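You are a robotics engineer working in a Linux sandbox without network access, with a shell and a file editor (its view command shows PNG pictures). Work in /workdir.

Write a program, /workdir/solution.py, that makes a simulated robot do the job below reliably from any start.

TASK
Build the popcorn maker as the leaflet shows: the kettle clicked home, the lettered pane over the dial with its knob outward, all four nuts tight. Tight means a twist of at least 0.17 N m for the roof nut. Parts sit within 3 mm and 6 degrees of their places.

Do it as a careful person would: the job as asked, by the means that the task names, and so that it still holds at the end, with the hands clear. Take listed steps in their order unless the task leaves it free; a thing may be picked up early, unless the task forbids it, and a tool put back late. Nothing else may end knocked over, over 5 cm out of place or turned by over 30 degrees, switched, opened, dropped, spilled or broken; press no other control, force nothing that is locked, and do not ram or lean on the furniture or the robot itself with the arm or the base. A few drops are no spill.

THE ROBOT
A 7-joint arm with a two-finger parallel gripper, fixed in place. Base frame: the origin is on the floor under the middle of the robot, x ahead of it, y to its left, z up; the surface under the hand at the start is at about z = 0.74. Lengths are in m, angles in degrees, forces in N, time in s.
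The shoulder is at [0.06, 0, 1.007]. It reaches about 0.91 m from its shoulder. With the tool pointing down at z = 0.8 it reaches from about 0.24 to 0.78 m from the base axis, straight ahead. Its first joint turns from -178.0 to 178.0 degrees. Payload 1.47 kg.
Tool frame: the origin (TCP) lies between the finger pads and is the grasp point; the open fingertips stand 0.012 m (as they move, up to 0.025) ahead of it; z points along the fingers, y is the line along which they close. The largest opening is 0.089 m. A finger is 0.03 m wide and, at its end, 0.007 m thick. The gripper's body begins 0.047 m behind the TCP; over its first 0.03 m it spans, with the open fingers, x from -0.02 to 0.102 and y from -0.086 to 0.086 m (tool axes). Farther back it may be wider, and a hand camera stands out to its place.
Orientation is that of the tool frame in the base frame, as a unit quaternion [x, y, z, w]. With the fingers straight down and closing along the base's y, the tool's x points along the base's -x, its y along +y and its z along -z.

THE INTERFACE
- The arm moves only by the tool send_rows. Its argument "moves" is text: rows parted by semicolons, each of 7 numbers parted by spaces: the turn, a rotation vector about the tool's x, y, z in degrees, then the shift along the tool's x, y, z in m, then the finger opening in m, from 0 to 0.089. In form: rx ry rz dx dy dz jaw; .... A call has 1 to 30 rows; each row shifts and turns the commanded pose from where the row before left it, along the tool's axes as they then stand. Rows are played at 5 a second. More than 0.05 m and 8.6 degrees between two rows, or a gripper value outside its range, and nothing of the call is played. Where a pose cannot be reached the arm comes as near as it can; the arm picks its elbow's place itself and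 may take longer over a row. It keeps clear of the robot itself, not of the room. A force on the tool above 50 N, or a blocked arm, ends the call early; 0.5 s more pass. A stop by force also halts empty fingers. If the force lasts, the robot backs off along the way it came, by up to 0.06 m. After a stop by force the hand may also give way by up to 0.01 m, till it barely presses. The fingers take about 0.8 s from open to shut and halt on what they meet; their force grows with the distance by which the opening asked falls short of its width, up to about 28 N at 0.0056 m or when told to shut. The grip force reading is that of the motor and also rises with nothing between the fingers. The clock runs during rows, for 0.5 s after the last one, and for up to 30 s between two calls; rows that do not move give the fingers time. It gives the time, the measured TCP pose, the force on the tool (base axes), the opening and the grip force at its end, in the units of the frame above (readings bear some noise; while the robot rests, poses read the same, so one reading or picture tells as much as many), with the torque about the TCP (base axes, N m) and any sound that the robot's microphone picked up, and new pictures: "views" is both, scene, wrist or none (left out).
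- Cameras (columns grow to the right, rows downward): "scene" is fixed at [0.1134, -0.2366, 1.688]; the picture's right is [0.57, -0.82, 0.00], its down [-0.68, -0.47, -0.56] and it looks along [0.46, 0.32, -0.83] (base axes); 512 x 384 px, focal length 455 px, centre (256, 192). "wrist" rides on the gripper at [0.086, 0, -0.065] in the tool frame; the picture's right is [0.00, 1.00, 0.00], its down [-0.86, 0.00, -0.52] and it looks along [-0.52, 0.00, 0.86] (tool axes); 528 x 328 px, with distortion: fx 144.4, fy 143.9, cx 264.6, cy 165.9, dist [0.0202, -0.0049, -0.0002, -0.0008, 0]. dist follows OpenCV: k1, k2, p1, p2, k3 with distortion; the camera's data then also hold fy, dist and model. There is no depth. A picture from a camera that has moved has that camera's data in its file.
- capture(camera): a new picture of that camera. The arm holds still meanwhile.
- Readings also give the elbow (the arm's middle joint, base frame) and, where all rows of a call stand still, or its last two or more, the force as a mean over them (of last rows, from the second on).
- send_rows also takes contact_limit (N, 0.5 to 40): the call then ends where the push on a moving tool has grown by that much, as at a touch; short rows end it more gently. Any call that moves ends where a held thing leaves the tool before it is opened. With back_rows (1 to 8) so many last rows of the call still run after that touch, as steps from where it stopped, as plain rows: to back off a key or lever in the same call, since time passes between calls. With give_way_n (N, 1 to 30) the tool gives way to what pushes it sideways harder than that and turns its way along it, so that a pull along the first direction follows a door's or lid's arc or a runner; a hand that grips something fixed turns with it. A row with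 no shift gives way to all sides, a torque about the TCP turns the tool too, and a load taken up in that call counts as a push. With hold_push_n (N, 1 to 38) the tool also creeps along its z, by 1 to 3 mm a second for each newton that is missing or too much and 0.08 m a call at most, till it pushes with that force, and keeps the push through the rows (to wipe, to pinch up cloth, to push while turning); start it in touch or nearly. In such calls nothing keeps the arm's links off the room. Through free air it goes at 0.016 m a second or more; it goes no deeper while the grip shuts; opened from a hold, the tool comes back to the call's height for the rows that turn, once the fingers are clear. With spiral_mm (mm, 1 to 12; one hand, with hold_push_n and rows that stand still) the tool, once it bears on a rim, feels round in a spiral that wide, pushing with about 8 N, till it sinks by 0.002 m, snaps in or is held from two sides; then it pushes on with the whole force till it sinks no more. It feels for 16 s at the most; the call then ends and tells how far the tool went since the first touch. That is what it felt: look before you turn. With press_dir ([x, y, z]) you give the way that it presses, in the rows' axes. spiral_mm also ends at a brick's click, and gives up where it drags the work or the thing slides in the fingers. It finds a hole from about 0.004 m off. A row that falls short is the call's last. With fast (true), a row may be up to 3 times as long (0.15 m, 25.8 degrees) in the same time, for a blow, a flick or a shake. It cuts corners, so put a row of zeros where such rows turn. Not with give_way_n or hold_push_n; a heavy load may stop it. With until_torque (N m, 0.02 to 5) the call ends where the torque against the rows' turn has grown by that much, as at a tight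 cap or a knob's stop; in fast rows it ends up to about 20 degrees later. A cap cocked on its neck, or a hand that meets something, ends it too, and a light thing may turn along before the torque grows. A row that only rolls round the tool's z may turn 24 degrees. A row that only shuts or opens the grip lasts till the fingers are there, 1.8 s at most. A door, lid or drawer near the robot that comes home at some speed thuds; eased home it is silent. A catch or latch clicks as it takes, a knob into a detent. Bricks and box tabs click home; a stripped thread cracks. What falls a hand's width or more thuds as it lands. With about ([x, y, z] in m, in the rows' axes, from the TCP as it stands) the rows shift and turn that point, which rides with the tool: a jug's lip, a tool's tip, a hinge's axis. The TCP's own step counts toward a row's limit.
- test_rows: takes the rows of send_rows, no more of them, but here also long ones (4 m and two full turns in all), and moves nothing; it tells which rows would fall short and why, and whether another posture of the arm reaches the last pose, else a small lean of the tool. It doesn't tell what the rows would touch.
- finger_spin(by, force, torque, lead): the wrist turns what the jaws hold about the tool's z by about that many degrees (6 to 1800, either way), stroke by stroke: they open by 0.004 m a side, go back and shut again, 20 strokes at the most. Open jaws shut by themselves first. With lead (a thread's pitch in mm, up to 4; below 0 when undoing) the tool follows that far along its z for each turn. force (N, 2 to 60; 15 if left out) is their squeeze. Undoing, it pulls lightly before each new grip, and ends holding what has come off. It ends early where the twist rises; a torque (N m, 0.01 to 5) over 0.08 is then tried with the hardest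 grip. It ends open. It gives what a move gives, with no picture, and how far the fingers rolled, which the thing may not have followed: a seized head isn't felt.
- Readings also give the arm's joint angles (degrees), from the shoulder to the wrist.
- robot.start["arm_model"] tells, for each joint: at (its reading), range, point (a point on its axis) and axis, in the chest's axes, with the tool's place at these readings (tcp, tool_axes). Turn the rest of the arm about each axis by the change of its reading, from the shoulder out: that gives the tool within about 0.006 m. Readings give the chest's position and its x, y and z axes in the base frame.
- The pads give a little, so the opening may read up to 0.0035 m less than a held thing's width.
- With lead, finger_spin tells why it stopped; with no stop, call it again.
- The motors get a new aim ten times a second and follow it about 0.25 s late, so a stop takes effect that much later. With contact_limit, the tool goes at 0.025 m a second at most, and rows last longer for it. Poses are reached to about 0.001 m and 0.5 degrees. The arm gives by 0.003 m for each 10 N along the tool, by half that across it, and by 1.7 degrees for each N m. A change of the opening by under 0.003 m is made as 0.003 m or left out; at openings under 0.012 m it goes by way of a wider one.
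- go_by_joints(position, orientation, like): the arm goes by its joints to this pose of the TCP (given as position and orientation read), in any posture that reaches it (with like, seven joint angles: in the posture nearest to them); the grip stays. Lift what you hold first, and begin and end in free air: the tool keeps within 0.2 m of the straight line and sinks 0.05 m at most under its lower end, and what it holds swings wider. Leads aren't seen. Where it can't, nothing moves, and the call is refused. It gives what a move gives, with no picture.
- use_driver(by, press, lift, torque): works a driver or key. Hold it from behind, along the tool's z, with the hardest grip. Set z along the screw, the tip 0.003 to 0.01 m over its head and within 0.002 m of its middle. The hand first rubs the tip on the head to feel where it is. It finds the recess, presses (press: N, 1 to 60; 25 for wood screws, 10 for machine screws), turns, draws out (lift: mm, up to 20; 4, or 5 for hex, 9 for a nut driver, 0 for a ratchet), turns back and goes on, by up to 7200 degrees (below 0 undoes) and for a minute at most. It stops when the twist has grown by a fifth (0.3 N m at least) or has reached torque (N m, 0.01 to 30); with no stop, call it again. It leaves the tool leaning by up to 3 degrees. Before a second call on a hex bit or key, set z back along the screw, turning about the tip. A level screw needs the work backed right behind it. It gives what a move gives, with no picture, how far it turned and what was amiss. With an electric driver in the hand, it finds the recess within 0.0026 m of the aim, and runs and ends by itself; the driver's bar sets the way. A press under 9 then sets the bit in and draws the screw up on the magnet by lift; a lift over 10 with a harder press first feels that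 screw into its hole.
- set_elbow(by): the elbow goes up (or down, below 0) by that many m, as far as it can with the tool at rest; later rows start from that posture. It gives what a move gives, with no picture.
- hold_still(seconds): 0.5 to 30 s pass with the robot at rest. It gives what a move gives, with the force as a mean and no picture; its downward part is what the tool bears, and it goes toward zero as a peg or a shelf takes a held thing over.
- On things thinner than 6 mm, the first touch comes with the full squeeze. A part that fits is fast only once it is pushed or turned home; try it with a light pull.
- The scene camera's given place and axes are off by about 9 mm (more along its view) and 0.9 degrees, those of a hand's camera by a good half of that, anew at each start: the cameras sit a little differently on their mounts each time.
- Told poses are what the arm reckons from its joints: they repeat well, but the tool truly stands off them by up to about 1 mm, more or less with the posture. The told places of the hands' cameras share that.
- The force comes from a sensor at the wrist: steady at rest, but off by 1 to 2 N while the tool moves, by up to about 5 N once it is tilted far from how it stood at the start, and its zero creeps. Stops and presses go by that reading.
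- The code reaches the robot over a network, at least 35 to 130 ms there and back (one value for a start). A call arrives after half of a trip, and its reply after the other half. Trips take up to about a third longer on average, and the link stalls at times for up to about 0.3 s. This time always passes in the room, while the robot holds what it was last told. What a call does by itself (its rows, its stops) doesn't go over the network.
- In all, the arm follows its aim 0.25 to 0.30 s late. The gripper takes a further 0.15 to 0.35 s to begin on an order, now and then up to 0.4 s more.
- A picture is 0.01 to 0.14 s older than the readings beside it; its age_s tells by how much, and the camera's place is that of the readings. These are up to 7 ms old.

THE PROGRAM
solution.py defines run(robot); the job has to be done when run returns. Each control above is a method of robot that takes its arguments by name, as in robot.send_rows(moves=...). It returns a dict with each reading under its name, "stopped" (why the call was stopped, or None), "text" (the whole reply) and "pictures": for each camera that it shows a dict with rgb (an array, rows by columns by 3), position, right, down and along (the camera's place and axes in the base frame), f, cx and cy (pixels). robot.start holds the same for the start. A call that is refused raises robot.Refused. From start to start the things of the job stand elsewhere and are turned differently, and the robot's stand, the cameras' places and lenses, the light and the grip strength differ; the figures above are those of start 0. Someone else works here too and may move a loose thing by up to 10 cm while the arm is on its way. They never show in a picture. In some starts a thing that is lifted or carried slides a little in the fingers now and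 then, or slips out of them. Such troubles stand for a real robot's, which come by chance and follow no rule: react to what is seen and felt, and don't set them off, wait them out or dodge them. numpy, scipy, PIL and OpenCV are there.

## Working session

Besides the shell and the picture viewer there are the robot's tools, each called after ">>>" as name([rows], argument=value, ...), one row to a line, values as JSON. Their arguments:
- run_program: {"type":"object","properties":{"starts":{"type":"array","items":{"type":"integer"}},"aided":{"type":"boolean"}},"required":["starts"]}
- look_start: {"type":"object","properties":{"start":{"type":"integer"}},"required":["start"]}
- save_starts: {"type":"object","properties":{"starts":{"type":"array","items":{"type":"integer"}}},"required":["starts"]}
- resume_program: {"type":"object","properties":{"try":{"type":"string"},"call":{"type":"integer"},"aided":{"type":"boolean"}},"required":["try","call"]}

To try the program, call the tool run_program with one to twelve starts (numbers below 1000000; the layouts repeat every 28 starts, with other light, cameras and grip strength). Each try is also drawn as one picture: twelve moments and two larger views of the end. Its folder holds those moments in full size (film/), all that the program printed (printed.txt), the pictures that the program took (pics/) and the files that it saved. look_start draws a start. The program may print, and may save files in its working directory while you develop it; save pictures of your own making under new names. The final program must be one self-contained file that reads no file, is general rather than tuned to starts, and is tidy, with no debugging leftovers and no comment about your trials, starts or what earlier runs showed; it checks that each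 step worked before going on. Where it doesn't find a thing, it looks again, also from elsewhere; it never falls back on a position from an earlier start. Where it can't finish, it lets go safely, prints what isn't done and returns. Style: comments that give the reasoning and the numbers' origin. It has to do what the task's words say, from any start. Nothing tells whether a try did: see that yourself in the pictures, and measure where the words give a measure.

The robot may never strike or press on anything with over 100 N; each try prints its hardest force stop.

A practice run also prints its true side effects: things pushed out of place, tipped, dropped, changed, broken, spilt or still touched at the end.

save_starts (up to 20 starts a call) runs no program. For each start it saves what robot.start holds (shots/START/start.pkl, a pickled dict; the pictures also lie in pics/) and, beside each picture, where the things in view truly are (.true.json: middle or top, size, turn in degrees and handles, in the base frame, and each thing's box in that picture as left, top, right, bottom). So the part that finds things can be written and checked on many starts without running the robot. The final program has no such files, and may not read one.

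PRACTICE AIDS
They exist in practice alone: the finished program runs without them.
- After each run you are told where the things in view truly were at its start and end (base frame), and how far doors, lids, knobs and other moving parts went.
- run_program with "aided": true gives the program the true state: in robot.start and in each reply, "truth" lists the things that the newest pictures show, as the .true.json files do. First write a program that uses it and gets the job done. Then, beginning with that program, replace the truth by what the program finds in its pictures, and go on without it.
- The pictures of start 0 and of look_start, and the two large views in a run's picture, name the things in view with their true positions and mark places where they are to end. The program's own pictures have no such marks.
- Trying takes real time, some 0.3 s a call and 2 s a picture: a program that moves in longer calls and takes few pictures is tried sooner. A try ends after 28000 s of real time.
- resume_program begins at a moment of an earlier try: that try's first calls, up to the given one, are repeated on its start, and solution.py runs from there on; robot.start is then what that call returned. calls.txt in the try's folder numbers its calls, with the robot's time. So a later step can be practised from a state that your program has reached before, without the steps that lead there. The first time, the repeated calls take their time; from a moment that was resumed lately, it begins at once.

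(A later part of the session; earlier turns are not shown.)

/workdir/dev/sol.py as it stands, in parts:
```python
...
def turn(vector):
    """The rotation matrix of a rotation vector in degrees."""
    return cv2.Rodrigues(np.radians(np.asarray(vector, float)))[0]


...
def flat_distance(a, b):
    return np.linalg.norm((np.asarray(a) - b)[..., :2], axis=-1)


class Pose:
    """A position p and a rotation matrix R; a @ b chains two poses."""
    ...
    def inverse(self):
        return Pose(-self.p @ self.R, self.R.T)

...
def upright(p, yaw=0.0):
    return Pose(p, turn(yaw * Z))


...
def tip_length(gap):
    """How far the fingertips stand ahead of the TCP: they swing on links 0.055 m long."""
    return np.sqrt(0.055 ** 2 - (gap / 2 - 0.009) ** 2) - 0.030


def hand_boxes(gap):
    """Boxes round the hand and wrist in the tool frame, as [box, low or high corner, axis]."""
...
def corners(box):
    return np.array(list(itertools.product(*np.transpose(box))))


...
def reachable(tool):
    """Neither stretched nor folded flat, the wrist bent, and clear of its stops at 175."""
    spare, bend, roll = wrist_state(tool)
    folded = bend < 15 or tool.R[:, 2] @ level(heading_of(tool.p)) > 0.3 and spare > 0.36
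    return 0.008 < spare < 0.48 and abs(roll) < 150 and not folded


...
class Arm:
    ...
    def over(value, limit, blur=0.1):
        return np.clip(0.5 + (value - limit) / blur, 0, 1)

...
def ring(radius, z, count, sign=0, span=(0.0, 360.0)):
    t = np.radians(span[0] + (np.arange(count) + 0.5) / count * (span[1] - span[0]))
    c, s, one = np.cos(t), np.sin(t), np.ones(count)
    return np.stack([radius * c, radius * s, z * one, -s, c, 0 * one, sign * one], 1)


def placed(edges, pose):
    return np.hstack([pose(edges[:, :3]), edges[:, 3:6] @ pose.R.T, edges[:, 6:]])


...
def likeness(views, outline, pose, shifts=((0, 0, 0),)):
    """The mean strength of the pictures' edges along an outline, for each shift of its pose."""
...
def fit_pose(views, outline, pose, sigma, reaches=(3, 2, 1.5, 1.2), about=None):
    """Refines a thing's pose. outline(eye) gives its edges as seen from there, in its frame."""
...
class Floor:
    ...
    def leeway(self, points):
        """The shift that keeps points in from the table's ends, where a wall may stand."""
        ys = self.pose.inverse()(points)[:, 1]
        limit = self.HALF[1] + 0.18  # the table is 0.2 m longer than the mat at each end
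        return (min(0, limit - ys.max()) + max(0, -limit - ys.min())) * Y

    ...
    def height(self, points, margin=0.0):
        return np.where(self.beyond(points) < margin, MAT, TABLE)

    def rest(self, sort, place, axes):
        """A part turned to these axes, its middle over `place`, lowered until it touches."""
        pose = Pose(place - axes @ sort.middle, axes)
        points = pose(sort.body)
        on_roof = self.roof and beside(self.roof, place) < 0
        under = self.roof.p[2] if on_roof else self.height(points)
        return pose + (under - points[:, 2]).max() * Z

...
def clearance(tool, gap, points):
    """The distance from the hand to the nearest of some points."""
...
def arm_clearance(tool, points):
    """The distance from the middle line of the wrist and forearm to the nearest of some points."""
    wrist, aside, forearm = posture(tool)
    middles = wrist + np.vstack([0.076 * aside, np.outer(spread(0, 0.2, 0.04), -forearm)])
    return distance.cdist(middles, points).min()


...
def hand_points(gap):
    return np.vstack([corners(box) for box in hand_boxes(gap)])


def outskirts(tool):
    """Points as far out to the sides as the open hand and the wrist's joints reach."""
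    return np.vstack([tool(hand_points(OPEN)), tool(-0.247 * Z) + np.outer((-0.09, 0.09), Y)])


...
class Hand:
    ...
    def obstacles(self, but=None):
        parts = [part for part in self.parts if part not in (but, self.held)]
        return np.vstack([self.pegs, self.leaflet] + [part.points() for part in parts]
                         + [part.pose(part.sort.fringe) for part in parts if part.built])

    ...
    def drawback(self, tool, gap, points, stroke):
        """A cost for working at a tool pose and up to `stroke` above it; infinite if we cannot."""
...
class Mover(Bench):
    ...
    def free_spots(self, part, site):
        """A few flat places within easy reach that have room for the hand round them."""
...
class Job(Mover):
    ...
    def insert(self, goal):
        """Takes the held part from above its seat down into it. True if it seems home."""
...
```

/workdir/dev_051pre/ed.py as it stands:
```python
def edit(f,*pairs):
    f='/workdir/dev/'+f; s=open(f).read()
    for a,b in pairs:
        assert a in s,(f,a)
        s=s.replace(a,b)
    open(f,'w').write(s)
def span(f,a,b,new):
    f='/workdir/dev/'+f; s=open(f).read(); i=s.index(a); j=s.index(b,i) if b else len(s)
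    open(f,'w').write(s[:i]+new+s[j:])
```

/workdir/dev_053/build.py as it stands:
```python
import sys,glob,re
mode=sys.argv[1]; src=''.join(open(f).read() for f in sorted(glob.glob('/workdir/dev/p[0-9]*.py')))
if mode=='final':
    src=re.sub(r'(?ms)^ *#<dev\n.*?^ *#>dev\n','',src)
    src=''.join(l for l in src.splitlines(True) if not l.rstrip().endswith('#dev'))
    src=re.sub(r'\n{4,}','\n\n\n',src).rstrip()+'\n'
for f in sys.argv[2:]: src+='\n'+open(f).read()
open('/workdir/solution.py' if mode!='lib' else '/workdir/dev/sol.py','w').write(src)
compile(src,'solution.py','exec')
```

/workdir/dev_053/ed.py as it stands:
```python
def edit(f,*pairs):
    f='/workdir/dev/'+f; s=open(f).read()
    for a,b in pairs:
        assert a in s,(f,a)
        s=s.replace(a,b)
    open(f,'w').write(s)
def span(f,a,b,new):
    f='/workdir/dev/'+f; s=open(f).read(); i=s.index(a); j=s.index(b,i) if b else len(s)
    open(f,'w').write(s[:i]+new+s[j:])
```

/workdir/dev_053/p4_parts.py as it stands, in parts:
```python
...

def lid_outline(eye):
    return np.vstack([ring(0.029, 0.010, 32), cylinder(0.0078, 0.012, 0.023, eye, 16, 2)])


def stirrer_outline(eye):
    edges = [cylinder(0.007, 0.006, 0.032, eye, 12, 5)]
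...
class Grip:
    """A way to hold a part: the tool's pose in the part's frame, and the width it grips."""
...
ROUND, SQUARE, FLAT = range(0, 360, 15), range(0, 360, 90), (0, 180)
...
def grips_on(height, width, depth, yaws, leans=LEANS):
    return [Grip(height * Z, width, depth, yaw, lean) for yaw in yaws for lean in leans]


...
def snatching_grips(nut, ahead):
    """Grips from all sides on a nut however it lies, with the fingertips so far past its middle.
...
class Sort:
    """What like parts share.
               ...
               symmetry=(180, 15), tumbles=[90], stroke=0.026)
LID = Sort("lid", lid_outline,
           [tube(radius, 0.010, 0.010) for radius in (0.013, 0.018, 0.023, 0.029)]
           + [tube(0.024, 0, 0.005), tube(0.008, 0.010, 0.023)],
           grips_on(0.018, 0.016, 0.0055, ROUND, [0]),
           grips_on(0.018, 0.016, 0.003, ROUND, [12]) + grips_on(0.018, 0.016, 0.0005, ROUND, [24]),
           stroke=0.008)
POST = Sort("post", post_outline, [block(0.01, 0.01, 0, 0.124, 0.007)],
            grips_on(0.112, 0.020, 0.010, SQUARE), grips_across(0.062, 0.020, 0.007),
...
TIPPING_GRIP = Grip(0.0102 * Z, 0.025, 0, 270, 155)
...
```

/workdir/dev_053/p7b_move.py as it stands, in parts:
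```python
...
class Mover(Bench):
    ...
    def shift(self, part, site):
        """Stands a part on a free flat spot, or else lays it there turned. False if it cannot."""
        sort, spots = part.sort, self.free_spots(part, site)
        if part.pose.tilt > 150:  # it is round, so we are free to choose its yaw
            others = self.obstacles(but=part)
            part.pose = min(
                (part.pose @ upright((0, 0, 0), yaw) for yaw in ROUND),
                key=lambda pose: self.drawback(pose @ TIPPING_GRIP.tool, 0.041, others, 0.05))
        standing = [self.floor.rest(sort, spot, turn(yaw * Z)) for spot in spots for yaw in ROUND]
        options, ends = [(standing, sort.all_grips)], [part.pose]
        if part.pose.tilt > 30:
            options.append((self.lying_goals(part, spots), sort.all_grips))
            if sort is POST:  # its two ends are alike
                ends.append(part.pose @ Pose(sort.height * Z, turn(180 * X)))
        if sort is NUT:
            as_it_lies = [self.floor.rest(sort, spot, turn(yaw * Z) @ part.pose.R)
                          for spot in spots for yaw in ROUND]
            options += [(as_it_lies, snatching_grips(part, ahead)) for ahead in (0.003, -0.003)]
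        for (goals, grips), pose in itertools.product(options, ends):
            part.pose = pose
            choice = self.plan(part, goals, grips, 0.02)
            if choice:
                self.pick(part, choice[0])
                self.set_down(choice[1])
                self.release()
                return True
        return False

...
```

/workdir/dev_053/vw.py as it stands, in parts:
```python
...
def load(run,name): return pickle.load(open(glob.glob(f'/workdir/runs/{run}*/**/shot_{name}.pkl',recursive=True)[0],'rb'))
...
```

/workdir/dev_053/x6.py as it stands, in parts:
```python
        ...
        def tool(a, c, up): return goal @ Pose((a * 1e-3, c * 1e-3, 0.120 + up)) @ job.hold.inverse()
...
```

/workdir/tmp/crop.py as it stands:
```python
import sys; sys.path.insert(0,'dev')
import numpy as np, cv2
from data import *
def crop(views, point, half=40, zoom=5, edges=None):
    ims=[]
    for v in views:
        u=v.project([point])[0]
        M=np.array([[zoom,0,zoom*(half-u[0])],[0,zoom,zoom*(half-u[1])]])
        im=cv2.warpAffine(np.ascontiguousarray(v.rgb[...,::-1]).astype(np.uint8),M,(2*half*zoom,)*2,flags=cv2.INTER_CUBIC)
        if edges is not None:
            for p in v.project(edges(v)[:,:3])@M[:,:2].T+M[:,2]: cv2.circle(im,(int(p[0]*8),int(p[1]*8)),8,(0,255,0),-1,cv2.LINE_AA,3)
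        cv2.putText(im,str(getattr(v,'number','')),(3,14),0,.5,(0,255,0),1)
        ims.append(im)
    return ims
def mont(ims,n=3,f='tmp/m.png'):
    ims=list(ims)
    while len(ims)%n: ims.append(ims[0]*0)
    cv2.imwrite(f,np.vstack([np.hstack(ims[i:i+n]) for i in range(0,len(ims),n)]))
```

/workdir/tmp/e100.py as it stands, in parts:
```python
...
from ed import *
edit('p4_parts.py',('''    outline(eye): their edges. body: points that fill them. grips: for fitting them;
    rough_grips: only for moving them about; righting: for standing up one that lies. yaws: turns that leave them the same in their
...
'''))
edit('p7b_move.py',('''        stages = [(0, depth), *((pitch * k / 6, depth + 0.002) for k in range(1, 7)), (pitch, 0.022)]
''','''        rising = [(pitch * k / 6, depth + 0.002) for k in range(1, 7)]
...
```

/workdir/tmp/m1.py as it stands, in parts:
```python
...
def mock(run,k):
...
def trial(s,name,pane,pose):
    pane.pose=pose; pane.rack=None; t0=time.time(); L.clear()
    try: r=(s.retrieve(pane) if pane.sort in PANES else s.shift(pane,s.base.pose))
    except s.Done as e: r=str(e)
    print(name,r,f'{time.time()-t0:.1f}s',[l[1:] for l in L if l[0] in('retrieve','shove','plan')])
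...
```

```bash
cd /workdir && for s in 263 270 271 261; do echo == $s; grep -B3 -A6 "MISHAP" runs/053_start$s/log.txt | grep -v "cand\|rec \[" | cut -c1-190; done
```

```text
== 263
[99s c45 p18]   settle 2 [-0.45  0.46  0.  ]
[101s c46 p18]   grip 0 -> 0.0249 28.2000 [-0.1  0.2 -0.2]
[105s c49 p19]   rows 18 {} off [ 37.5 156.9 190.5] <0.4772 -0.2328 0.9903 yaw -29.5 tilt 179.6> gap 0.0000 F [-0.1 -0.2 -0.1] | stopped in row 9: the held thing left the tool; the commanded
[105s c49 p19] MISHAP a part slipped out of the fingers 
[107s c50 p19]   grip 0.0080 -> 0.0081 0.1000 [-0.2  0.1 -0.1]
[109s c52 p19] draw 0.0400 0.0135 0.0510
[123s c59 p22] inspect stirrer <0.4906 -0.0828 0.7545 yaw 74.4 tilt 90.0> 0.0200 [-8.  -2.  -2.5]
[123s c59 p22] MISHAP the nut is no longer where it was 
[125s c60 p22]   grip 0.0890 -> 0.0887 0.0000 [-0.2  0.1 -0.3]
[132s c65 p22] go_by_joints {'position': [0.46, 0.2, 1.04], 'orientation': [0.9961946980917454, 0.0, 0.08715574274765815, 0.0], 'like': [26.56505117707799, -10.0, 0.0, 120.0, 0.0, 63.2246603
--
[149s c81 p30] draw 0.0400 0.0135 0.0510
[193s c88 p33] inspect nut <0.4926 -0.1724 0.7480 yaw -0.0 tilt 0.0> 0.2400 [-0.  -0.4  0. ]
[193s c88 p33] MISHAP the nut is no longer where it was 
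[196s c89 p33]   grip 0.0890 -> 0.0887 0.0000 [ 0.  -0.2 -0.3]
[203s c94 p33] go_by_joints {'position': [0.46, 0.2, 1.04], 'orientation': [0.9961946980917454, 0.0, 0.08715574274765815, 0.0], 'like': [26.56505117707799, -10.0, 0.0, 120.0, 0.0, 63.2246603
--
[732s c419 p105]   settle 2 [0.41 0.51 0.  ]
[734s c420 p105]   grip 0 -> 0.0200 27.9000 [ 0.3  0.6 -0.6]
[737s c423 p106]   rows 12 {} off [-53.7  35.3   5.9] <0.6355 0.0920 1.0853 yaw 0.4 tilt 168.3> gap 0.0000 F [ 0.2  0.9 -0.2] | stopped in row 9: the held thing left the tool; the commanded 
[737s c423 p106] MISHAP a part slipped out of the fingers 
[739s c424 p106]   grip 0.0080 -> 0.0081 0.0000 [ 0.4  0.7 -0.8]
[751s c433 p109] inspect post <0.4786 0.1893 0.7580 yaw 56.4 tilt 90.0> 0.0700 [  7.9  -9.7 -52. ]
[755s c436 p109] go_by_joints {'position': [0.46, 0.2, 1.04], 'orientation': [0.9961946980917454, 0.0, 0.08715574274765815, 0.0], 'like': [26.56505117707799, -10.0, 0.0, 120.0, 0.0, 63.22466
== 270
[198s c103 p32]   settle 0 [ 0.49 -0.1  -0.  ]
[200s c104 p32]   grip 0 -> 0.0551 27.8000 [0.  0.  0.4]
[204s c107 p33]   rows 14 {} off [ 120.3 -161.9   68.5] <0.7265 -0.0881 0.9742 yaw -30.0 tilt 179.9> gap 0.0000 F [0.2 0.2 0.2] | stopped in row 5: the held thing left the tool; the commande
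[204s c107 p33] MISHAP a part slipped out of the fingers 
[206s c108 p33]   grip 0.0080 -> 0.0079 0.0000 [ 0.1 -0.1  0.2]
[222s c117 p36] inspect kettle <0.7431 -0.0895 0.7480 yaw 0.0 tilt 0.0> 0.6300 [3.3 0.2 0. ]
[222s c117 p36] plan kettle <0.7431 -0.0895 0.7480 yaw 0.0 tilt 0.0> 0.2600 (<0.7431 -0.0895 0.7976 yaw 15.0 tilt 180.0>, <0.6055 0.0739 0.8756 yaw -11.0 tilt 180.0>)
[229s c119 p37]   pregrasp kettle 0.6200 [ 0.4 -0.1  0. ]
[233s c122 p37]   settle 0 [-0.36 -0.08  0.  ]
--
[893s c508 p97]   settle 2 [ 0.1  -1.06  0.  ]
[894s c509 p97]   grip 0 -> 0.0212 28.0000 [-0.4 -0.9  0.3]
[896s c511 p98]   rows 5 {} off [ 0.1 -0.2  0.7] <0.6410 0.4824 0.8295 yaw 30.0 tilt 156.0> gap 0.0000 F [-0.2 -0.3  0.3] | stopped in row 5: the held thing left the tool; the commanded pose
[896s c511 p98] MISHAP a part slipped out of the fingers 
[898s c512 p98]   grip 0.0080 -> 0.0079 0.1000 [-0.2 -0.4  0.1]
[914s c521 p101] inspect roof <0.6480 0.4846 0.7480 yaw 75.2 tilt 0.0> 0.8600 [-0.5 -2.6  0. ]
[914s c521 p101] plan roof <0.6480 0.4846 0.7480 yaw 75.2 tilt 0.0> 2.0000 (<0.6409 0.4805 0.7973 yaw 30.2 tilt 156.0>, <0.5968 0.0708 0.9673 yaw 18.9 tilt 156.0>)
[918s c523 p102]   pregrasp roof 0.8200 [0.1 0.1 0. ]
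[924s c528 p102]   settle 2 [0.57 0.18 0.  ]
== 271
[436s c257 p68]   settle 2 [-0.17 -0.4   0.  ]
[438s c258 p68]   grip 0 -> 0.0200 27.8000 [-0.3  0.   0.2]
[439s c260 p69]   rows 5 {} off [-0.3  0.3  0.5] <0.5232 0.4255 0.9069 yaw -0.5 tilt 179.6> gap 0.0000 F [0.3 0.2 0.1] | stopped in row 5: the held thing left the tool; the commanded pose is
[439s c260 p69] MISHAP a part slipped out of the fingers 
[441s c261 p69]   grip 0.0080 -> 0.0079 0.1000 [0.1 0.3 0.1]
[453s c270 p72] inspect post <0.5226 0.4246 0.7480 yaw 4.9 tilt 0.0> 0.8200 [-0.7 -0.5  0. ]
[453s c270 p72] plan post <0.5226 0.4246 0.7480 yaw 4.9 tilt 0.0> 0.0100 (<0.5226 0.4246 0.8750 yaw 4.9 tilt 180.0>, <0.5629 0.1032 0.9210 yaw -0.4 tilt 180.0>)
[457s c272 p73]   pregrasp post 0.7600 [0.3 0.6 0. ]
[461s c275 p73]   settle 0 [-0.05 -0.48  0.  ]
== 261
[121s c62 p25] inspect catcher <0.6245 0.2922 0.7480 yaw 81.0 tilt 0.0> 0.9400 [-0.1  0.6  0. ]
[121s c62 p25] plan catcher <0.6245 0.2922 0.7480 yaw 81.0 tilt 0.0> 0.7300 (<0.6317 0.2419 0.7805 yaw -9.0 tilt 180.0>, <0.6425 0.0351 0.8305 yaw -0.3 tilt 180.0>)
[126s c64 p26]   pregrasp catcher 0.0400 [ 1.2 -0.6  0. ]
[126s c64 p26] MISHAP the catcher is no longer where it was 
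[127s c65 p26]   grip 0.0268 -> 0.0268 0.1000 [ 0.6  0.2 -0.5]
[134s c70 p26] go_by_joints {'position': [0.46, 0.2, 1.04], 'orientation': [0.9961946980917454, 0.0, 0.08715574274765815, 0.0], 'like': [26.56505117707799, -10.0, 0.0, 120.0, 0.0, 63.2246603
```

```bash
cd /workdir && sed -n '/MISHAP a part/,/=== done 0/p' runs/053_start263/log.txt | grep -v "cand \(roof\|catch\|post\|rack\|kettle\|lid\)" | grep "nut\|stirrer\|MISHAP\|draw" | cut -c1-170 | head -70; cat > tmp/lid1.py <<'EOF'
import sys; sys.path.insert(0,'tmp')
from crop import *
vs=load('053_start268',[60,61,62,71,72,73])
def under(eye):
    return np.vstack([ring(0.029,0.009,32),ring(0.024,0,24),ring(0.022,0,24)])
pose=Pose((0.774,-0.098,0.763),turn(180*X))
for name,o in (('rim',lambda e:ring(0.029,0.009,32)),):
    p,q=fit_pose(vs,o,pose,(.003,.003,.002,0,0,0)); print(name,p,q)
for z in (0.007,0.008,0.009,0.010,0.011): print(z,[round(likeness(vs,lambda e:ring(r,z,32),Pose((p.p[0],p.p[1],0.763),turn(180*X)))[0],2) for r in (.028,.0285,.029,.0295)])
for z in (-0.001,0,0.001,0.002,0.003,0.004,0.005,0.006,0.007): print(z,[round(likeness(vs,lambda e:ring(r,z,32),Pose((p.p[0],p.p[1],0.763),turn(180*X)))[0],2) for r in np.arange(.019,.0265,.0005)])
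P=Pose((p.p[0],p.p[1],0.763),turn(180*X))
mont(crop(vs,(0.776,-0.096,0.752),edges=lambda v:placed(under(0),P)))
EOF
python3 tmp/lid1.py
```

```text
[105s c49 p19] MISHAP a part slipped out of the fingers 
[109s c52 p19] draw 0.0400 0.0135 0.0510
[123s c59 p22]    rec [('nut', 0.0, 42, -134), ('sti', 0.02, 90, 108), ('sti', 0.02, 90, 74), ('nut', -0.0, 43, -152), ('sti', 0.01, 0, 120), ('sti', 0.01, 0, 90)]
[123s c59 p22] inspect stirrer <0.4906 -0.0828 0.7545 yaw 74.4 tilt 90.0> 0.0200 [-8.  -2.  -2.5]
[123s c59 p22] MISHAP the nut is no longer where it was 
[149s c81 p30]    cand nut [ 0.4284 -0.205 ] 0.9800
[149s c81 p30]    cand nut [0.3184 0.071 ] 0.9800
[149s c81 p30]    cand nut [0.4704 0.253 ] 0.9600
[149s c81 p30]    cand nut [ 0.3524 -0.351 ] 0.8500
[149s c81 p30]    cand nut [ 0.4884 -0.173 ] 0.6800
[149s c81 p30]    cand nut [ 0.3624 -0.331 ] 0.2300
[149s c81 p30]    cand nut [ 0.3484 -0.373 ] 0.1500
[149s c81 p30]    cand nut [ 0.4884 -0.195 ] 0.0700
[149s c81 p30]    rec [('nut', 0.77, 0, 0), ('nut', 0.69, 180, 0), ('nut', 0.68, 48, 172), ('nut', 0.67, 48, 153), ('nut', 0.63, 90, 109), ('nut', 0.62, 90, 119)]
[149s c81 p30]    rec [('nut', 0.69, 0, 0), ('nut', 0.63, 180, 0), ('nut', 0.62, 46, 151), ('nut', 0.61, 48, 160), ('nut', 0.58, 90, 154), ('nut', 0.59, 90, 86)]
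[149s c81 p30]    rec [('nut', 0.6, 43, -90), ('nut', 0.59, 42, -82), ('nut', 0.53, 13, 0), ('nut', 0.54, 28, 0), ('nut', 0.51, 0, 0), ('nut', 0.51, 90, -102)]
[149s c81 p30]    rec [('sti', 0.53, 0, 42), ('sti', 0.52, 0, 31), ('nut', 0.42, 90, 73), ('nut', 0.42, 90, 70), ('nut', 0.37, 44, -106), ('nut', 0.36, 40, -117)]
[149s c81 p30]    rec [('nut', 0.59, 0, 0), ('nut', 0.55, 180, 0), ('nut', 0.48, 46, 173), ('nut', 0.47, 45, -179), ('nut', 0.46, 90, 14), ('nut', 0.45, 90, -169)]
[149s c81 p30]    rec [('sti', 0.28, 0, 31), ('nut', 0.19, 39, 43), ('nut', 0.21, 43, 13), ('nut', 0.23, 90, 47), ('sti', 0.26, 0, 44), ('nut', 0.24, 90, 33)]
[149s c81 p30]    rec [('nut', 0.31, 90, -108), ('sti', 0.28, 90, 164), ('nut', 0.33, 90, 81), ('sti', 0.2, 90, 19), ('nut', 0.21, 0, 0), ('nut', 0.17, 42, 151)]
[149s c81 p30]    rec [('sti', 0.18, 90, 92), ('sti', 0.18, 90, 107), ('nut', 0.15, 90, -147), ('nut', 0.11, 90, 169), ('sti', 0.09, 0, 90), ('sti', 0.09, 0, 73)]
[149s c81 p30] found nut <0.4276 -0.2055 0.7400 yaw -0.0 tilt 0.0> 0.7700
[149s c81 p30] found nut <0.3160 0.0723 0.7400 yaw -0.0 tilt 0.0> 0.6900
[149s c81 p30] found nut <0.4782 0.2539 0.7447 yaw -89.9 tilt 43.1> 0.6000
[149s c81 p30] found nut <0.4926 -0.1720 0.7480 yaw 0.0 tilt 0.0> 0.5900
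[149s c81 p30] found stirrer <0.3560 -0.3478 0.7400 yaw 42.4 tilt 0.0> 0.5300
[149s c81 p30] draw 0.0400 0.0135 0.0510
[193s c88 p33]    rec [('nut', 0.24, 0, 0), ('nut', 0.2, 42, 138), ('nut', 0.22, 90, 104), ('nut', 0.22, 90, -76), ('nut', 0.2, 43, 152), ('nut', 0.21, 180, 0)]
[193s c88 p33] inspect nut <0.4926 -0.1724 0.7480 yaw -0.0 tilt 0.0> 0.2400 [-0.  -0.4  0. ]
[193s c88 p33] MISHAP the nut is no longer where it was 
[220s c110 p41]    cand nut [0.3184 0.071 ] 0.9800
[220s c110 p41]    cand nut [ 0.4244 -0.203 ] 0.9700
[220s c110 p41]    cand nut [0.4704 0.251 ] 0.9700
[220s c110 p41]    cand nut [ 0.5464 -0.125 ] 0.9600
[220s c110 p41]    cand nut [ 0.3544 -0.349 ] 0.8000
[220s c110 p41]    cand nut [ 0.3484 -0.371 ] 0.1100
[220s c110 p41]    cand nut [ 0.3644 -0.329 ] 0.0900
[220s c110 p41]    cand nut [ 0.7704 -0.151 ] 0.0300
[220s c110 p41]    rec [('nut', 0.69, 0, 0), ('nut', 0.65, 180, 0), ('nut', 0.6, 51, 43), ('nut', 0.6, 38, 135), ('nut', 0.56, 90, 91), ('nut', 0.58, 90, -139)]
[220s c110 p41]    rec [('nut', 0.74, 0, 0), ('nut', 0.68, 180, 0), ('nut', 0.61, 48, 122), ('nut', 0.6, 51, 105), ('nut', 0.56, 90, 70), ('nut', 0.57, 90, 106)]
[220s c110 p41]    rec [('nut', 0.61, 42, -88), ('nut', 0.61, 42, -81), ('nut', 0.57, 12, 0), ('nut', 0.56, 23, 0), ('nut', 0.57, 26, 0), ('nut', 0.56, 90, 179)]
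[220s c110 p41]    rec [('nut', 0.74, 0, 0), ('nut', 0.7, 180, 0), ('nut', 0.58, 42, -166), ('nut', 0.58, 43, -176), ('nut', 0.56, 90, 62), ('nut', 0.56, 90, -123)]
[220s c110 p41]    rec [('sti', 0.51, 0, 41), ('sti', 0.5, 0, 35), ('nut', 0.4, 90, 67), ('nut', 0.39, 90, 63), ('nut', 0.31, 43, -122), ('nut', 0.32, 0, 0)]
[220s c110 p41]    rec [('nut', 0.17, 90, -176), ('nut', 0.23, 90, -106), ('sti', 0.17, 90, 31), ('sti', 0.29, 90, 150), ('nut', 0.16, 43, 153), ('nut', 0.15, 41, 163)]
[220s c110 p41]    rec [('sti', 0.25, 0, 51), ('sti', 0.25, 0, 47), ('nut', 0.21, 41, 29), ('nut', 0.2, 90, 58), ('nut', 0.22, 43, 20), ('nut', 0.14, 90, -122)]
[220s c110 p41]    rec [('nut', 0.11, 90, -95), ('sti', 0.1, 90, 93), ('sti', 0.11, 90, -93), ('nut', 0.11, 90, -98), ('sti', 0.08, 18, 103), ('sti', 0.06, 14, 101)]
[220s c110 p41] found nut <0.4275 -0.2051 0.7400 yaw -0.0 tilt 0.0> 0.7400
[220s c110 p41] found nut <0.5467 -0.1229 0.7480 yaw 0.0 tilt 0.0> 0.7400
[220s c110 p41] found nut <0.3160 0.0728 0.7400 yaw -0.0 tilt 0.0> 0.6900
[220s c110 p41] found nut <0.4779 0.2548 0.7444 yaw -81.0 tilt 42.1> 0.6100
[220s c110 p41] found stirrer <0.3560 -0.3477 0.7400 yaw 41.1 tilt 0.0> 0.5100
[220s c110 p41] draw 0.0400 0.0135 0.0510
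[262s c117 p44]    rec [('nut', 0.72, 0, 0), ('nut', 0.55, 90, 179), ('nut', 0.52, 45, 43), ('nut', 0.56, 39, 1), ('nut', 0.54, 90, -164), ('nut', 0.49, 180, 0)]
[262s c117 p44] inspect nut <0.5470 -0.1231 0.7480 yaw 0.0 tilt 0.0> 0.7200 [ 0.3 -0.1  0. ]
[262s c117 p44] plan nut <0.5470 -0.1231 0.7480 yaw 0.0 tilt 0.0> 0.0000 (<0.5470 -0.1231 0.7789 yaw 15.0 tilt 180.0>, <0.4401 -0.3901 0.7709 yaw -45.0 tilt 180.0>)
[270s c119 p45]   pregrasp nut 0.6900 [ 0.6 -0.5  0. ]
[282s c127 p47]   held nut like 0.7700 0.7800  d [-0.1 -0.1 -0.3] 2.3000 
[287s c131 p47] draw 0.0400 0.0135 0.0510
[737s c423 p106] MISHAP a part slipped out of the fingers 
[772s c452 p117]    cand nut [0.3184 0.073 ] 0.9800
[772s c452 p117]    cand nut [0.4704 0.251 ] 0.9800
[772s c452 p117]    cand nut [ 0.4244 -0.205 ] 0.8100
[772s c452 p117]    cand nut [ 0.4364 -0.391 ] 0.7700
[772s c452 p117]    cand nut [ 0.4384 -0.369 ] 0.0400
[772s c452 p117]    cand nut [ 0.4444 -0.195 ] 0.0100
[772s c452 p117]    cand nut [ 0.2964 -0.089 ] 0.0000
[772s c452 p117]    rec [('nut', 0.71, 0, 0), ('nut', 0.65, 180, 0), ('nut', 0.61, 40, 140), ('nut', 0.61, 90, 74), ('nut', 0.61, 41, 153), ('nut', 0.6, 90, 89)]
[772s c452 p117]    rec [('nut', 0.6, 42, -88), ('nut', 0.6, 42, -81), ('nut', 0.52, 0, 0), ('nut', 0.55, 24, 0), ('nut', 0.53, 90, 2), ('nut', 0.52, 90, -156)]
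[772s c452 p117]    rec [('nut', 0.66, 0, 0), ('nut', 0.61, 180, 0), ('nut', 0.56, 49, 119), ('nut', 0.57, 43, 103), ('nut', 0.54, 90, 106), ('nut', 0.52, 90, 86)]
[772s c452 p117]    rec [('nut', 0.53, 0, 0), ('nut', 0.5, 180, 0), ('nut', 0.46, 42, -180), ('nut', 0.46, 42, 164), ('nut', 0.44, 90, 105), ('nut', 0.44, 90, 169)]
rim <0.7741 -0.0967 0.7659 yaw 0.0 tilt 180.0> 0.8072916666666666
0.007 [np.float64(0.51), np.float64(0.59), np.float64(0.62), np.float64(0.61)]
0.008 [np.float64(0.48), np.float64(0.54), np.float64(0.59), np.float64(0.59)]
0.009 [np.float64(0.49), np.float64(0.52), np.float64(0.54), np.float64(0.55)]
0.01 [np.float64(0.5), np.float64(0.52), np.float64(0.52), np.float64(0.51)]
0.011 [np.float64(0.5), np.float64(0.52), np.float64(0.52), np.float64(0.48)]
-0.001 [np.float64(0.25), np.float64(0.28), np.float64(0.31), np.float64(0.35), np.float64(0.38), np.float64(0.39), np.float64(0.37), np.float64(0.37), np.float64(0.38), np.float64(0.4), np.float64(0.42), np.float64(0.41), np.float64(0.39), np.float64(0.38), np.float64(0.38)]
0 [np.float64(0.25), np.float64(0.27), np.float64(0.31), np.float64(0.36), np.float64(0.4), np.float64(0.42), np.float64(0.4), np.float64(0.38), np.float64(0.37), np.float64(0.38), np.float64(0.39), np.float64(0.4), np.float64(0.4), np.float64(0.39), np.float64(0.4)]
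0.001 [np.float64(0.26), np.float64(0.27), np.float64(0.31), np.float64(0.35), np.float64(0.41), np.float64(0.44), np.float64(0.43), np.float64(0.4), np.float64(0.37), np.float64(0.35), np.float64(0.36), np.float64(0.37), np.float64(0.39), np.float64(0.4), np.float64(0.41)]
0.002 [np.float64(0.29), np.float64(0.31), np.float64(0.32), np.float64(0.35), np.float64(0.39), np.float64(0.44), np.float64(0.45), np.float64(0.43), np.float64(0.38), np.float64(0.35), np.float64(0.33), np.float64(0.33), np.float64(0.36), np.float64(0.39), np.float64(0.4)]
0.003 [np.float64(0.3), np.float64(0.33), np.float64(0.35), np.float64(0.36), np.float64(0.38), np.float64(0.41), np.float64(0.44), np.float64(0.44), np.float64(0.4), np.float64(0.36), np.float64(0.32), np.float64(0.31), np.float64(0.33), np.float64(0.36), np.float64(0.37)]
0.004 [np.float64(0.3), np.float64(0.35), np.float64(0.39), np.float64(0.4), np.float64(0.39), np.float64(0.39), np.float64(0.4), np.float64(0.4), np.float64(0.39), np.float64(0.36), np.float64(0.33), np.float64(0.33), np.float64(0.33), np.float64(0.33), np.float64(0.32)]
0.005 [np.float64(0.3), np.float64(0.37), np.float64(0.41), np.float64(0.43), np.float64(0.41), np.float64(0.39), np.float64(0.37), np.float64(0.35), np.float64(0.35), np.float64(0.35), np.float64(0.35), np.float64(0.36), np.float64(0.35), np.float64(0.31), np.float64(0.29)]
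0.006 [np.float64(0.28), np.float64(0.36), np.float64(0.42), np.float64(0.44), np.float64(0.43), np.float64(0.4), np.float64(0.35), np.float64(0.32), np.float64(0.3), np.float64(0.33), np.float64(0.36), np.float64(0.38), np.float64(0.36), np.float64(0.33), np.float64(0.29)]
0.007 [np.float64(0.27), np.float64(0.34), np.float64(0.4), np.float64(0.44), np.float64(0.43), np.float64(0.4), np.float64(0.36), np.float64(0.31), np.float64(0.28), np.float64(0.3), np.float64(0.34), np.float64(0.36), np.float64(0.36), np.float64(0.34), np.float64(0.31)]
```

View /workdir/tmp/m.png

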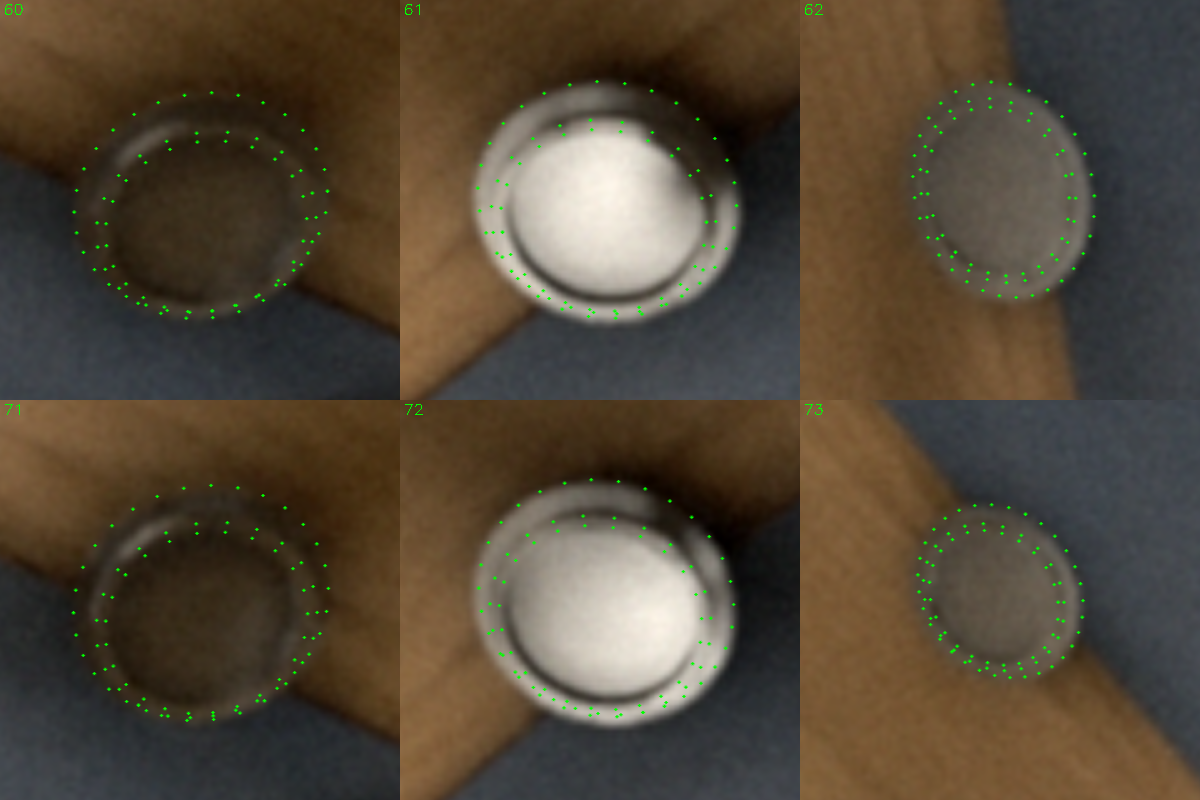

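```bash
cd /workdir && cat > tmp/e102.py <<'EOF'
import sys; sys.path.insert(0,'dev')
from ed import *
edit('p4_parts.py',('''def lid_outline(eye):
''','''def lid_outline(eye):
    """A disc with a knob on top and a skirt below."""
    if eye[2] < 0:
        return np.vstack([ring(0.029, 0.0075, 32), ring(0.0215, 0, 16)])
'''),('''LID = Sort("lid", lid_outline,
''','''# For a lid that lies upside down: across its rim, with the hand leaning by up to 39 degrees.
RIM_GRIPS = grips_on(0.0085, 0.058, 0.004, (270, 90), (141, 155, 168, 180, 200))
LID = Sort("lid", lid_outline,
'''),('''           grips_on(0.018, 0.016, 0.003, ROUND, [12]) + grips_on(0.018, 0.016, 0.0005, ROUND, [24]),
           stroke=0.008)
''','''           grips_on(0.018, 0.016, 0.003, ROUND, [12]) + grips_on(0.018, 0.016, 0.0005, ROUND, [24])
           + RIM_GRIPS, tumbles=(148, 180), stroke=0.008)
'''))
edit('p7b_move.py',('''        if part.pose.tilt > 150:  # it is round, so we are free to choose its yaw
            others = self.obstacles(but=part)
            part.pose = min(
                (part.pose @ upright((0, 0, 0), yaw) for yaw in ROUND),
                key=lambda pose: self.drawback(pose @ TIPPING_GRIP.tool, 0.041, others, 0.05))
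        standing = [self.floor.rest(sort, spot, turn(yaw * Z)) for spot in spots for yaw in ROUND]
        options, ends = [(standing, sort.all_grips)], [part.pose]
        if part.pose.tilt > 30:
''','''
        def turned(axes):
            return [self.floor.rest(sort, spot, turn(yaw * Z) @ axes)
                    for spot in spots for yaw in ROUND]

        options, ends = [(turned(np.eye(3)), sort.all_grips)], [part.pose]
        if part.pose.tilt > 160:  # it is round, so we are free to choose its yaw
            others, grip = self.obstacles(but=part), RIM_GRIPS[0] if sort is LID else TIPPING_GRIP
            ends = sorted((part.pose @ upright((0, 0, 0), yaw) for yaw in ROUND),
                          key=lambda pose: self.drawback(pose @ grip.tool, grip.opening, others,
                                                         0.05))[:1]
        if sort is LID and part.pose.tilt > 90:
            # Stood on its rim and tipped past the upright, it falls over onto its skirt.
            options = [(turned(turn(tilt * X)), RIM_GRIPS) for tilt in (65, -65, 76, -76, 180)]
        elif part.pose.tilt > 30:
'''),('''            as_it_lies = [self.floor.rest(sort, spot, turn(yaw * Z) @ part.pose.R)
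                          for spot in spots for yaw in ROUND]
            options += [(as_it_lies, snatching_grips(part, ahead)) for ahead in (0.003, -0.003)]
''','''            options += [(turned(part.pose.R), snatching_grips(part, ahead))
                        for ahead in (0.003, -0.003)]
'''))
EOF
cp dev/p7b_move.py tmp/p7b_old.py; python3 tmp/e102.py; grep -n "def shift" -A42 dev/p7b_move.py
```

```text
91:    def shift(self, part, site):
92-        """Stands a part on a free flat spot, or else lays it there turned. False if it cannot."""
93-        sort, spots = part.sort, self.free_spots(part, site)
94-
95-        def turned(axes):
96-            return [self.floor.rest(sort, spot, turn(yaw * Z) @ axes)
97-                    for spot in spots for yaw in ROUND]
98-
99-        options, ends = [(turned(np.eye(3)), sort.all_grips)], [part.pose]
100-        if part.pose.tilt > 160:  # it is round, so we are free to choose its yaw
101-            others, grip = self.obstacles(but=part), RIM_GRIPS[0] if sort is LID else TIPPING_GRIP
102-            ends = sorted((part.pose @ upright((0, 0, 0), yaw) for yaw in ROUND),
103-                          key=lambda pose: self.drawback(pose @ grip.tool, grip.opening, others,
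104-                                                         0.05))[:1]
105-        if sort is LID and part.pose.tilt > 90:
106-            # Stood on its rim and tipped past the upright, it falls over onto its skirt.
107-            options = [(turned(turn(tilt * X)), RIM_GRIPS) for tilt in (65, -65, 76, -76, 180)]
108-        elif part.pose.tilt > 30:
109-            options.append((self.lying_goals(part, spots), sort.all_grips))
110-            if sort is POST:  # its two ends are alike
111-                ends.append(part.pose @ Pose(sort.height * Z, turn(180 * X)))
112-        if sort is NUT:
113-            options += [(turned(part.pose.R), snatching_grips(part, ahead))
114-                        for ahead in (0.003, -0.003)]
115-        for (goals, grips), pose in itertools.product(options, ends):
116-            part.pose = pose
117-            choice = self.plan(part, goals, grips, 0.02)
118-            if choice:
119-                self.pick(part, choice[0])
120-                self.set_down(choice[1])
121-                self.release()
122-                return True
123-        return False
124-
125-    def rake(self, part):
126-        """Pushes a part that the hand cannot get at to where it can, with a post as a rake."""
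127-        arm, sort, post = self.arm, part.sort, self.seek(POST)
128-        others, beyond = self.obstacles(but=part), self.floor.beyond
129-        for way, heading in itertools.product((0.06, 0.10, 0.14, 0.18), ROUND):
130-            ahead = level(heading)
131-            track = part.middle() + np.outer(spread(-sort.radius - 0.022, way), ahead)
132-            there = part.pose + way * ahead
133-            # Nothing may be in the way, and the part cannot be pushed up onto the mat.
```

```bash
cd /workdir && cat > tmp/e103.py <<'EOF'
import sys; sys.path.insert(0,'dev')
from ed import *
span('p7b_move.py','''        options, ends = [(turned(np.eye(3))''','''            options.append((self.lying_goals''','''        if part.pose.tilt > 150:  # it is round, so we are free to choose its yaw
            others, grips = self.obstacles(but=part), RIM_GRIPS if sort is LID else [TIPPING_GRIP]
            part.pose = min((part.pose @ upright((0, 0, 0), yaw) for yaw in ROUND),
                            key=lambda pose: [self.drawback(pose @ grip.tool, grip.opening, others,
                                                            0.05) for grip in grips])
        options, ends = [(turned(np.eye(3)), sort.all_grips)], [part.pose]
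        if sort is LID and part.pose.tilt > 90:
            # Stood on its rim, 9 degrees past the vertical, it falls over onto its skirt.
            options = [(turned(turn(tilt * X)), RIM_GRIPS) for tilt in (81, 180)]
        elif part.pose.tilt > 30:
''')
edit('p4_parts.py',('''# For a lid that lies upside down: across its rim, with the hand leaning by up to 39 degrees.
RIM_GRIPS = grips_on(0.0085, 0.058, 0.004, (270, 90), (141, 155, 168, 180, 200))
''','''# For a lid that lies upside down: across its rim. The first, which leans as far as the camera
# allows, is for turning it over.
RIM_GRIPS = ([Grip((0, -0.007, 0.0085), 0.058, 0, 270, 140)]
             + grips_on(0.0085, 0.058, 0.005, (90, 270), (180, 165, 195, 210)))
'''),('tumbles=(148, 180), stroke=0.008)\nPOST','tumbles=(150, 180), stroke=0.008)\nPOST'))
EOF
python3 tmp/e103.py; python3 dev/build.py lib; cat > tmp/lid2.py <<'EOF'
import sys; sys.path.insert(0,'tmp')
from m1 import *
g=RIM_GRIPS[0]; print('rim centre in tool',g.tool.inverse()((0,0,.0085)),'tip',tip_length(.058))
P=Pose((0.5,0,.763),turn(180*X)); t=P@g.tool
print('low',t(hand_points(g.opening))[:,2].min()-.74, t(hand_points(g.width))[:,2].min()-.74, [round((t(corners(b))[:,2].min()-.74)*1e3,1) for b in hand_boxes(.058)])
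s=mock('053_start268',3); lid=[p for p in s.parts if p.sort is LID][0]
for name,xy,R in [('268',(.774,-.097),turn(180*X)),('mat',(.62,-.08),turn(180*X)),('table',(.42,-.1),turn(180*X)),('near',(.33,.1),turn(180*X)),('far',(.72,-.07),turn(180*X))]+[(f'tilt{y}',(.66,-.08),turn(y*Z)@turn(149*X)) for y in range(0,360,60)]:
    trial(s,name,lid,s.floor.rest(LID,np.array([*xy,0]),R))
EOF
python3 tmp/lid2.py
```

```text
rim centre in tool [0.0054 0.     0.0167] tip 0.02123475382979799
low 0.0020958190874326155 0.0020958190874326155 [np.float64(53.3), np.float64(66.0), np.float64(114.8), np.float64(2.1), np.float64(40.0), np.float64(108.9), np.float64(4.9), np.float64(16.6), np.float64(24.1), np.float64(39.5), np.float64(57.5), np.float64(4.9), np.float64(16.6), np.float64(24.1), np.float64(39.5), np.float64(57.5)]
268 pick 1.6s [('lid', <0.7740 -0.0970 0.7630 yaw 15.0 tilt 180.0>, inf, None), ('lid', <0.7740 -0.0970 0.7630 yaw 15.0 tilt 180.0>, np.float64(2.43), (<0.7729 -0.0929 0.7702 yaw -75.0 tilt 165.0>, <0.4159 -0.2911 0.7702 yaw 15.0 tilt 165.0>))]
mat pick 2.6s [('lid', <0.6200 -0.0800 0.7710 yaw -75.0 tilt 180.0>, inf, None), ('lid', <0.6200 -0.0800 0.7710 yaw -75.0 tilt 180.0>, np.float64(0.0), (<0.6200 -0.0800 0.7787 yaw 15.0 tilt 180.0>, <0.4400 -0.1100 0.7707 yaw -15.0 tilt 180.0>))]
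table pick 2.7s [('lid', <0.4200 -0.1000 0.7630 yaw 15.0 tilt 180.0>, inf, None), ('lid', <0.4200 -0.1000 0.7630 yaw 15.0 tilt 180.0>, np.float64(0.09), (<0.4200 -0.1000 0.7707 yaw -75.0 tilt 180.0>, <0.4400 -0.1100 0.7707 yaw -15.0 tilt 180.0>))]
near pick 0.8s [('lid', <0.3300 0.1000 0.7630 yaw 135.0 tilt 180.0>, np.float64(6.7), (<0.3347 0.1047 0.7708 yaw 45.0 tilt 140.0>, <0.3626 0.4400 0.7723 yaw -30.0 tilt 121.0>))]
far pick 2.1s [('lid', <0.7200 -0.0700 0.7710 yaw -60.0 tilt 180.0>, inf, None), ('lid', <0.7200 -0.0700 0.7710 yaw -60.0 tilt 180.0>, np.float64(0.08), (<0.7200 -0.0700 0.7787 yaw 30.0 tilt 180.0>, <0.4400 -0.1100 0.7707 yaw -15.0 tilt 180.0>))]
tilt0 pick 0.7s [('lid', <0.6600 -0.0741 0.7718 yaw 0.0 tilt 149.0>, inf, None), ('lid', <0.6600 -0.0741 0.7718 yaw 0.0 tilt 149.0>, np.float64(2.92), (<0.6600 -0.0782 0.7808 yaw 90.0 tilt 179.0>, <0.4122 -0.2921 0.7686 yaw 15.0 tilt 150.0>))]
tilt60 pick 1.3s [('lid', <0.6549 -0.0770 0.7718 yaw 60.0 tilt 149.0>, inf, None), ('lid', <0.6549 -0.0770 0.7718 yaw 60.0 tilt 149.0>, np.float64(1.42), (<0.6548 -0.0770 0.7802 yaw -30.0 tilt 164.0>, <0.4441 -0.1111 0.7702 yaw -15.0 tilt 165.0>))]
tilt120 pick 1.0s [('lid', <0.6549 -0.0830 0.7718 yaw 120.0 tilt 149.0>, inf, None), ('lid', <0.6549 -0.0830 0.7718 yaw 120.0 tilt 149.0>, np.float64(2.05), (<0.6563 -0.0821 0.7819 yaw 30.0 tilt 171.0>, <0.4217 -0.2364 0.7708 yaw -75.0 tilt 140.0>))]
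tilt180 pick 0.7s [('lid', <0.6600 -0.0859 0.7718 yaw 180.0 tilt 149.0>, inf, None), ('lid', <0.6600 -0.0859 0.7718 yaw 180.0 tilt 149.0>, np.float64(3.1), (<0.6600 -0.0842 0.7819 yaw 90.0 tilt 171.0>, <0.4217 -0.2364 0.7708 yaw -75.0 tilt 140.0>))]
tilt240 pick 0.6s [('lid', <0.6651 -0.0830 0.7718 yaw -120.0 tilt 149.0>, inf, None), ('lid', <0.6651 -0.0830 0.7718 yaw -120.0 tilt 149.0>, np.float64(2.27), (<0.6616 -0.0809 0.7808 yaw -30.0 tilt 179.0>, <0.4122 -0.2921 0.7686 yaw 15.0 tilt 150.0>))]
tilt300 pick 1.0s [('lid', <0.6651 -0.0770 0.7718 yaw -60.0 tilt 149.0>, inf, None), ('lid', <0.6651 -0.0770 0.7718 yaw -60.0 tilt 149.0>, np.float64(1.94), (<0.6652 -0.0770 0.7802 yaw 30.0 tilt 164.0>, <0.4159 -0.2911 0.7702 yaw 15.0 tilt 165.0>))]
```

```bash
cd /workdir && cat > tmp/lid3.py <<'EOF'
import sys; sys.path.insert(0,'tmp')
from m1 import *
import collections
g=RIM_GRIPS[0]
s=mock('053_start268',3); lid=[p for p in s.parts if p.sort is LID][0]
lid.pose=s.floor.rest(LID,np.array([.42,-.1,0]),turn(180*X)); others=s.obstacles(but=lid)
print([round(s.drawback(lid.pose@upright((0,0,0),y)@g.tool,g.opening,others,.05),1) for y in ROUND])
for spot in s.free_spots(lid,s.base.pose):
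    out=[]
    for yaw in ROUND:
        tool=s.floor.rest(LID,spot,turn(yaw*Z)@turn(81*X))@g.tool; top=tool+.04*Z; hand=tool(hand_points(.062))
        why='t' if tool.tilt<120 else 'R' if not(reachable(tool) and reachable(top)) else 'L' if s.floor.leeway(outskirts(tool)).any() else 'A' if arm_clearance(tool,others)<.075 else 'c' if clearance(tool,.062,others)<.001 else 'f' if (hand[:,2]-s.floor.height(hand,.002)).min()<.0004 else '%d'%min(9,s.drawback(tool,.062,others,.04))
        out.append(why)
    print(spot[:2],''.join(out))
tool=s.floor.rest(LID,np.array([.42,-.1,0]),turn(81*X))@g.tool; print([round((tool(corners(b))[:,2].min()-.74)*1e3,1) for b in hand_boxes(.062)])
EOF
python3 tmp/lid3.py
```

```text
[np.float64(1.7), np.float64(1.7), np.float64(1.7), inf, inf, inf, inf, inf, inf, inf, inf, np.float64(1.7), np.float64(1.7), np.float64(1.7), inf, inf, inf, inf, inf, inf, inf, inf, inf, np.float64(1.7)]
[ 0.42 -0.17] RRRRRRRRRRRRRRRRRRRRRRRR
[ 0.44 -0.11] RRRRRRRRRRRRRRRRRRRRRRRR
[ 0.42 -0.23] RRRRRRRRRRRRRRRRRRRRRRRR
[0.42 0.01] RRRRRRRRRRRRRRRRRRRRRRRR
[ 0.42 -0.29] RRRRRRRRRLLRRRRRRRRRRAcR
[ 0.42 -0.05] RRRRRRRRRRRRRRRRRRRRRRRR
[0.38 0.21] RRRRRRRRRRRRRRRRRRRRRRRR
[ 0.58 -0.11] AAcRRRRRRccAAARRRRRRRAAA
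[np.float64(38.5), np.float64(40.3), np.float64(68.4), np.float64(116.7), np.float64(96.7), np.float64(20.9), np.float64(9.0), np.float64(21.1), np.float64(21.5), np.float64(31.8), np.float64(45.2), np.float64(9.0), np.float64(21.1), np.float64(21.5), np.float64(31.8), np.float64(45.2)]
```

```bash
cd /workdir && cat > tmp/lid3.py <<'EOF'
import sys; sys.path.insert(0,'tmp')
from m1 import *
g=RIM_GRIPS[0]
for run in ('053_start268','053_start266','053_start269'):
  s=mock(run,3); lid=[p for p in s.parts if p.sort is LID][0]
  others=s.obstacles(but=lid); print(run,s.base.pose)
  for x in np.arange(.74,.33,-.04):
    out=''
    for y in np.arange(.56,-.52,-.04):
        spot=np.array([x,y,0])
        if flat_distance(others,spot).min()<.045: out+=' #'; continue
        c=min(s.drawback(s.floor.rest(LID,spot,turn(yaw*Z)@turn(81*X))@g.tool,.062,others,.04) for yaw in ROUND)
        out+=' .' if c==np.inf else '%2d'%min(9,c)
    print(f'{x:.2f}',out)
EOF
python3 tmp/lid3.py
```

```text
053_start268 <0.6269 0.0841 0.7980 yaw -179.6 tilt 0.0>
0.74  # # # # # # # # # # # # # # # . . # # # # # # 3 3 . .
0.70  # # # # # # # . . # # # # # # # . . # # # # # 3 3 4 .
0.66  # # # # # # . . . # # # # # # # . # # # # # # 4 4 4 .
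0.62  # # # # # # . . . # # # # # # # . # # # # # # 4 4 4 .
0.58  # # # # # # . . . # # # # # # # . # # # # # # 4 4 4 5
0.54  3 # # # # # # # # # # # # # # # # # # # # # # 4 4 5 .
0.50  3 # # # # # # # # . # # # # # # # . # # # # # 4 5 5 5
0.46  4 4 4 4 4 5 # # # . # # # . . . . . . . 5 5 5 5 5 5 4
0.42  4 4 4 4 5 5 5 # # . # # # . . . . . . . . . . 5 5 5 5
0.38  4 4 4 4 5 5 . . . . # # # . . # # . . . . . . . 5 5 5
0.34  4 4 4 5 5 . . . . . . . . . . # # # . . . . . . 5 5 5
053_start266 <0.6284 -0.0569 0.7980 yaw -179.8 tilt 0.0>
0.74  . . 4 4 # # # # # # # # # # # # # # # 6 6 # # # # # #
0.70  . . 4 . # # # # # # 9 4 4 # # # # # # 8 8 . # # # # #
0.66  . 4 . # # # # # # # 4 4 4 # # # # # # 8 . # # # # # #
0.62  . 4 . # # # # # # # 5 5 5 # # # # # # 4 . # # # # # #
0.58  . . 4 # # # # # # . . . . # # # # # # 8 . # # # # # #
0.54  . 4 4 4 5 # # # # # # # # # # # # # # # # # # # # # #
0.50  . 4 4 4 5 # # # # # # # # . . . # # 5 # # # # # # # #
0.46  . 5 . 4 5 5 5 5 5 . . . . . . . . . # # # # # 5 4 4 4
0.42  . 4 4 5 5 5 5 . . . . . . . . . # # # # # # 5 5 5 4 4
0.38  . 4 5 5 5 . . . . . . . . # # . # # # # . . . 5 5 4 4
0.34  . 5 5 5 . . . . . . . . # # # . . . . . . . . . 5 5 4
053_start269 <0.5547 0.0496 0.7980 yaw -101.1 tilt 0.0>
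0.74  . # # # # # # # # # # # # 6 5 9 5 . . # # # # # 5 . .
0.70  . . # # # # # # . . 4 6 . . . . . 7 . # # # # # 4 3 .
0.66  3 3 # # # # # # . 4 4 # # # # # . . . # # # # # 5 3 4
0.62  3 5 # # # # # # . . # # # # # # # . . # # # # # 5 4 4
0.58  3 5 # # # # # # . . # # # # # # # . 9 # # # # # 4 4 4
0.54  3 4 7 # # # # # # # # # # # # # # # # # # # # # 4 4 4
0.50  3 4 4 # # # # # # # # # # # # # . # . # # # # # 4 4 4
0.46  4 4 4 4 4 5 5 5 5 . # # # # # # . . . . 7 5 5 5 4 4 4
0.42  4 5 # # 5 5 5 . . # # . . . # . . . . # # # 5 5 5 5 5
0.38  4 # # # 5 5 . . # # # . . . # # # . . # # # . 5 5 5 5
0.34  4 4 # # 5 . . . . # # . . . # # # . . . . . . . 5 5 4
```

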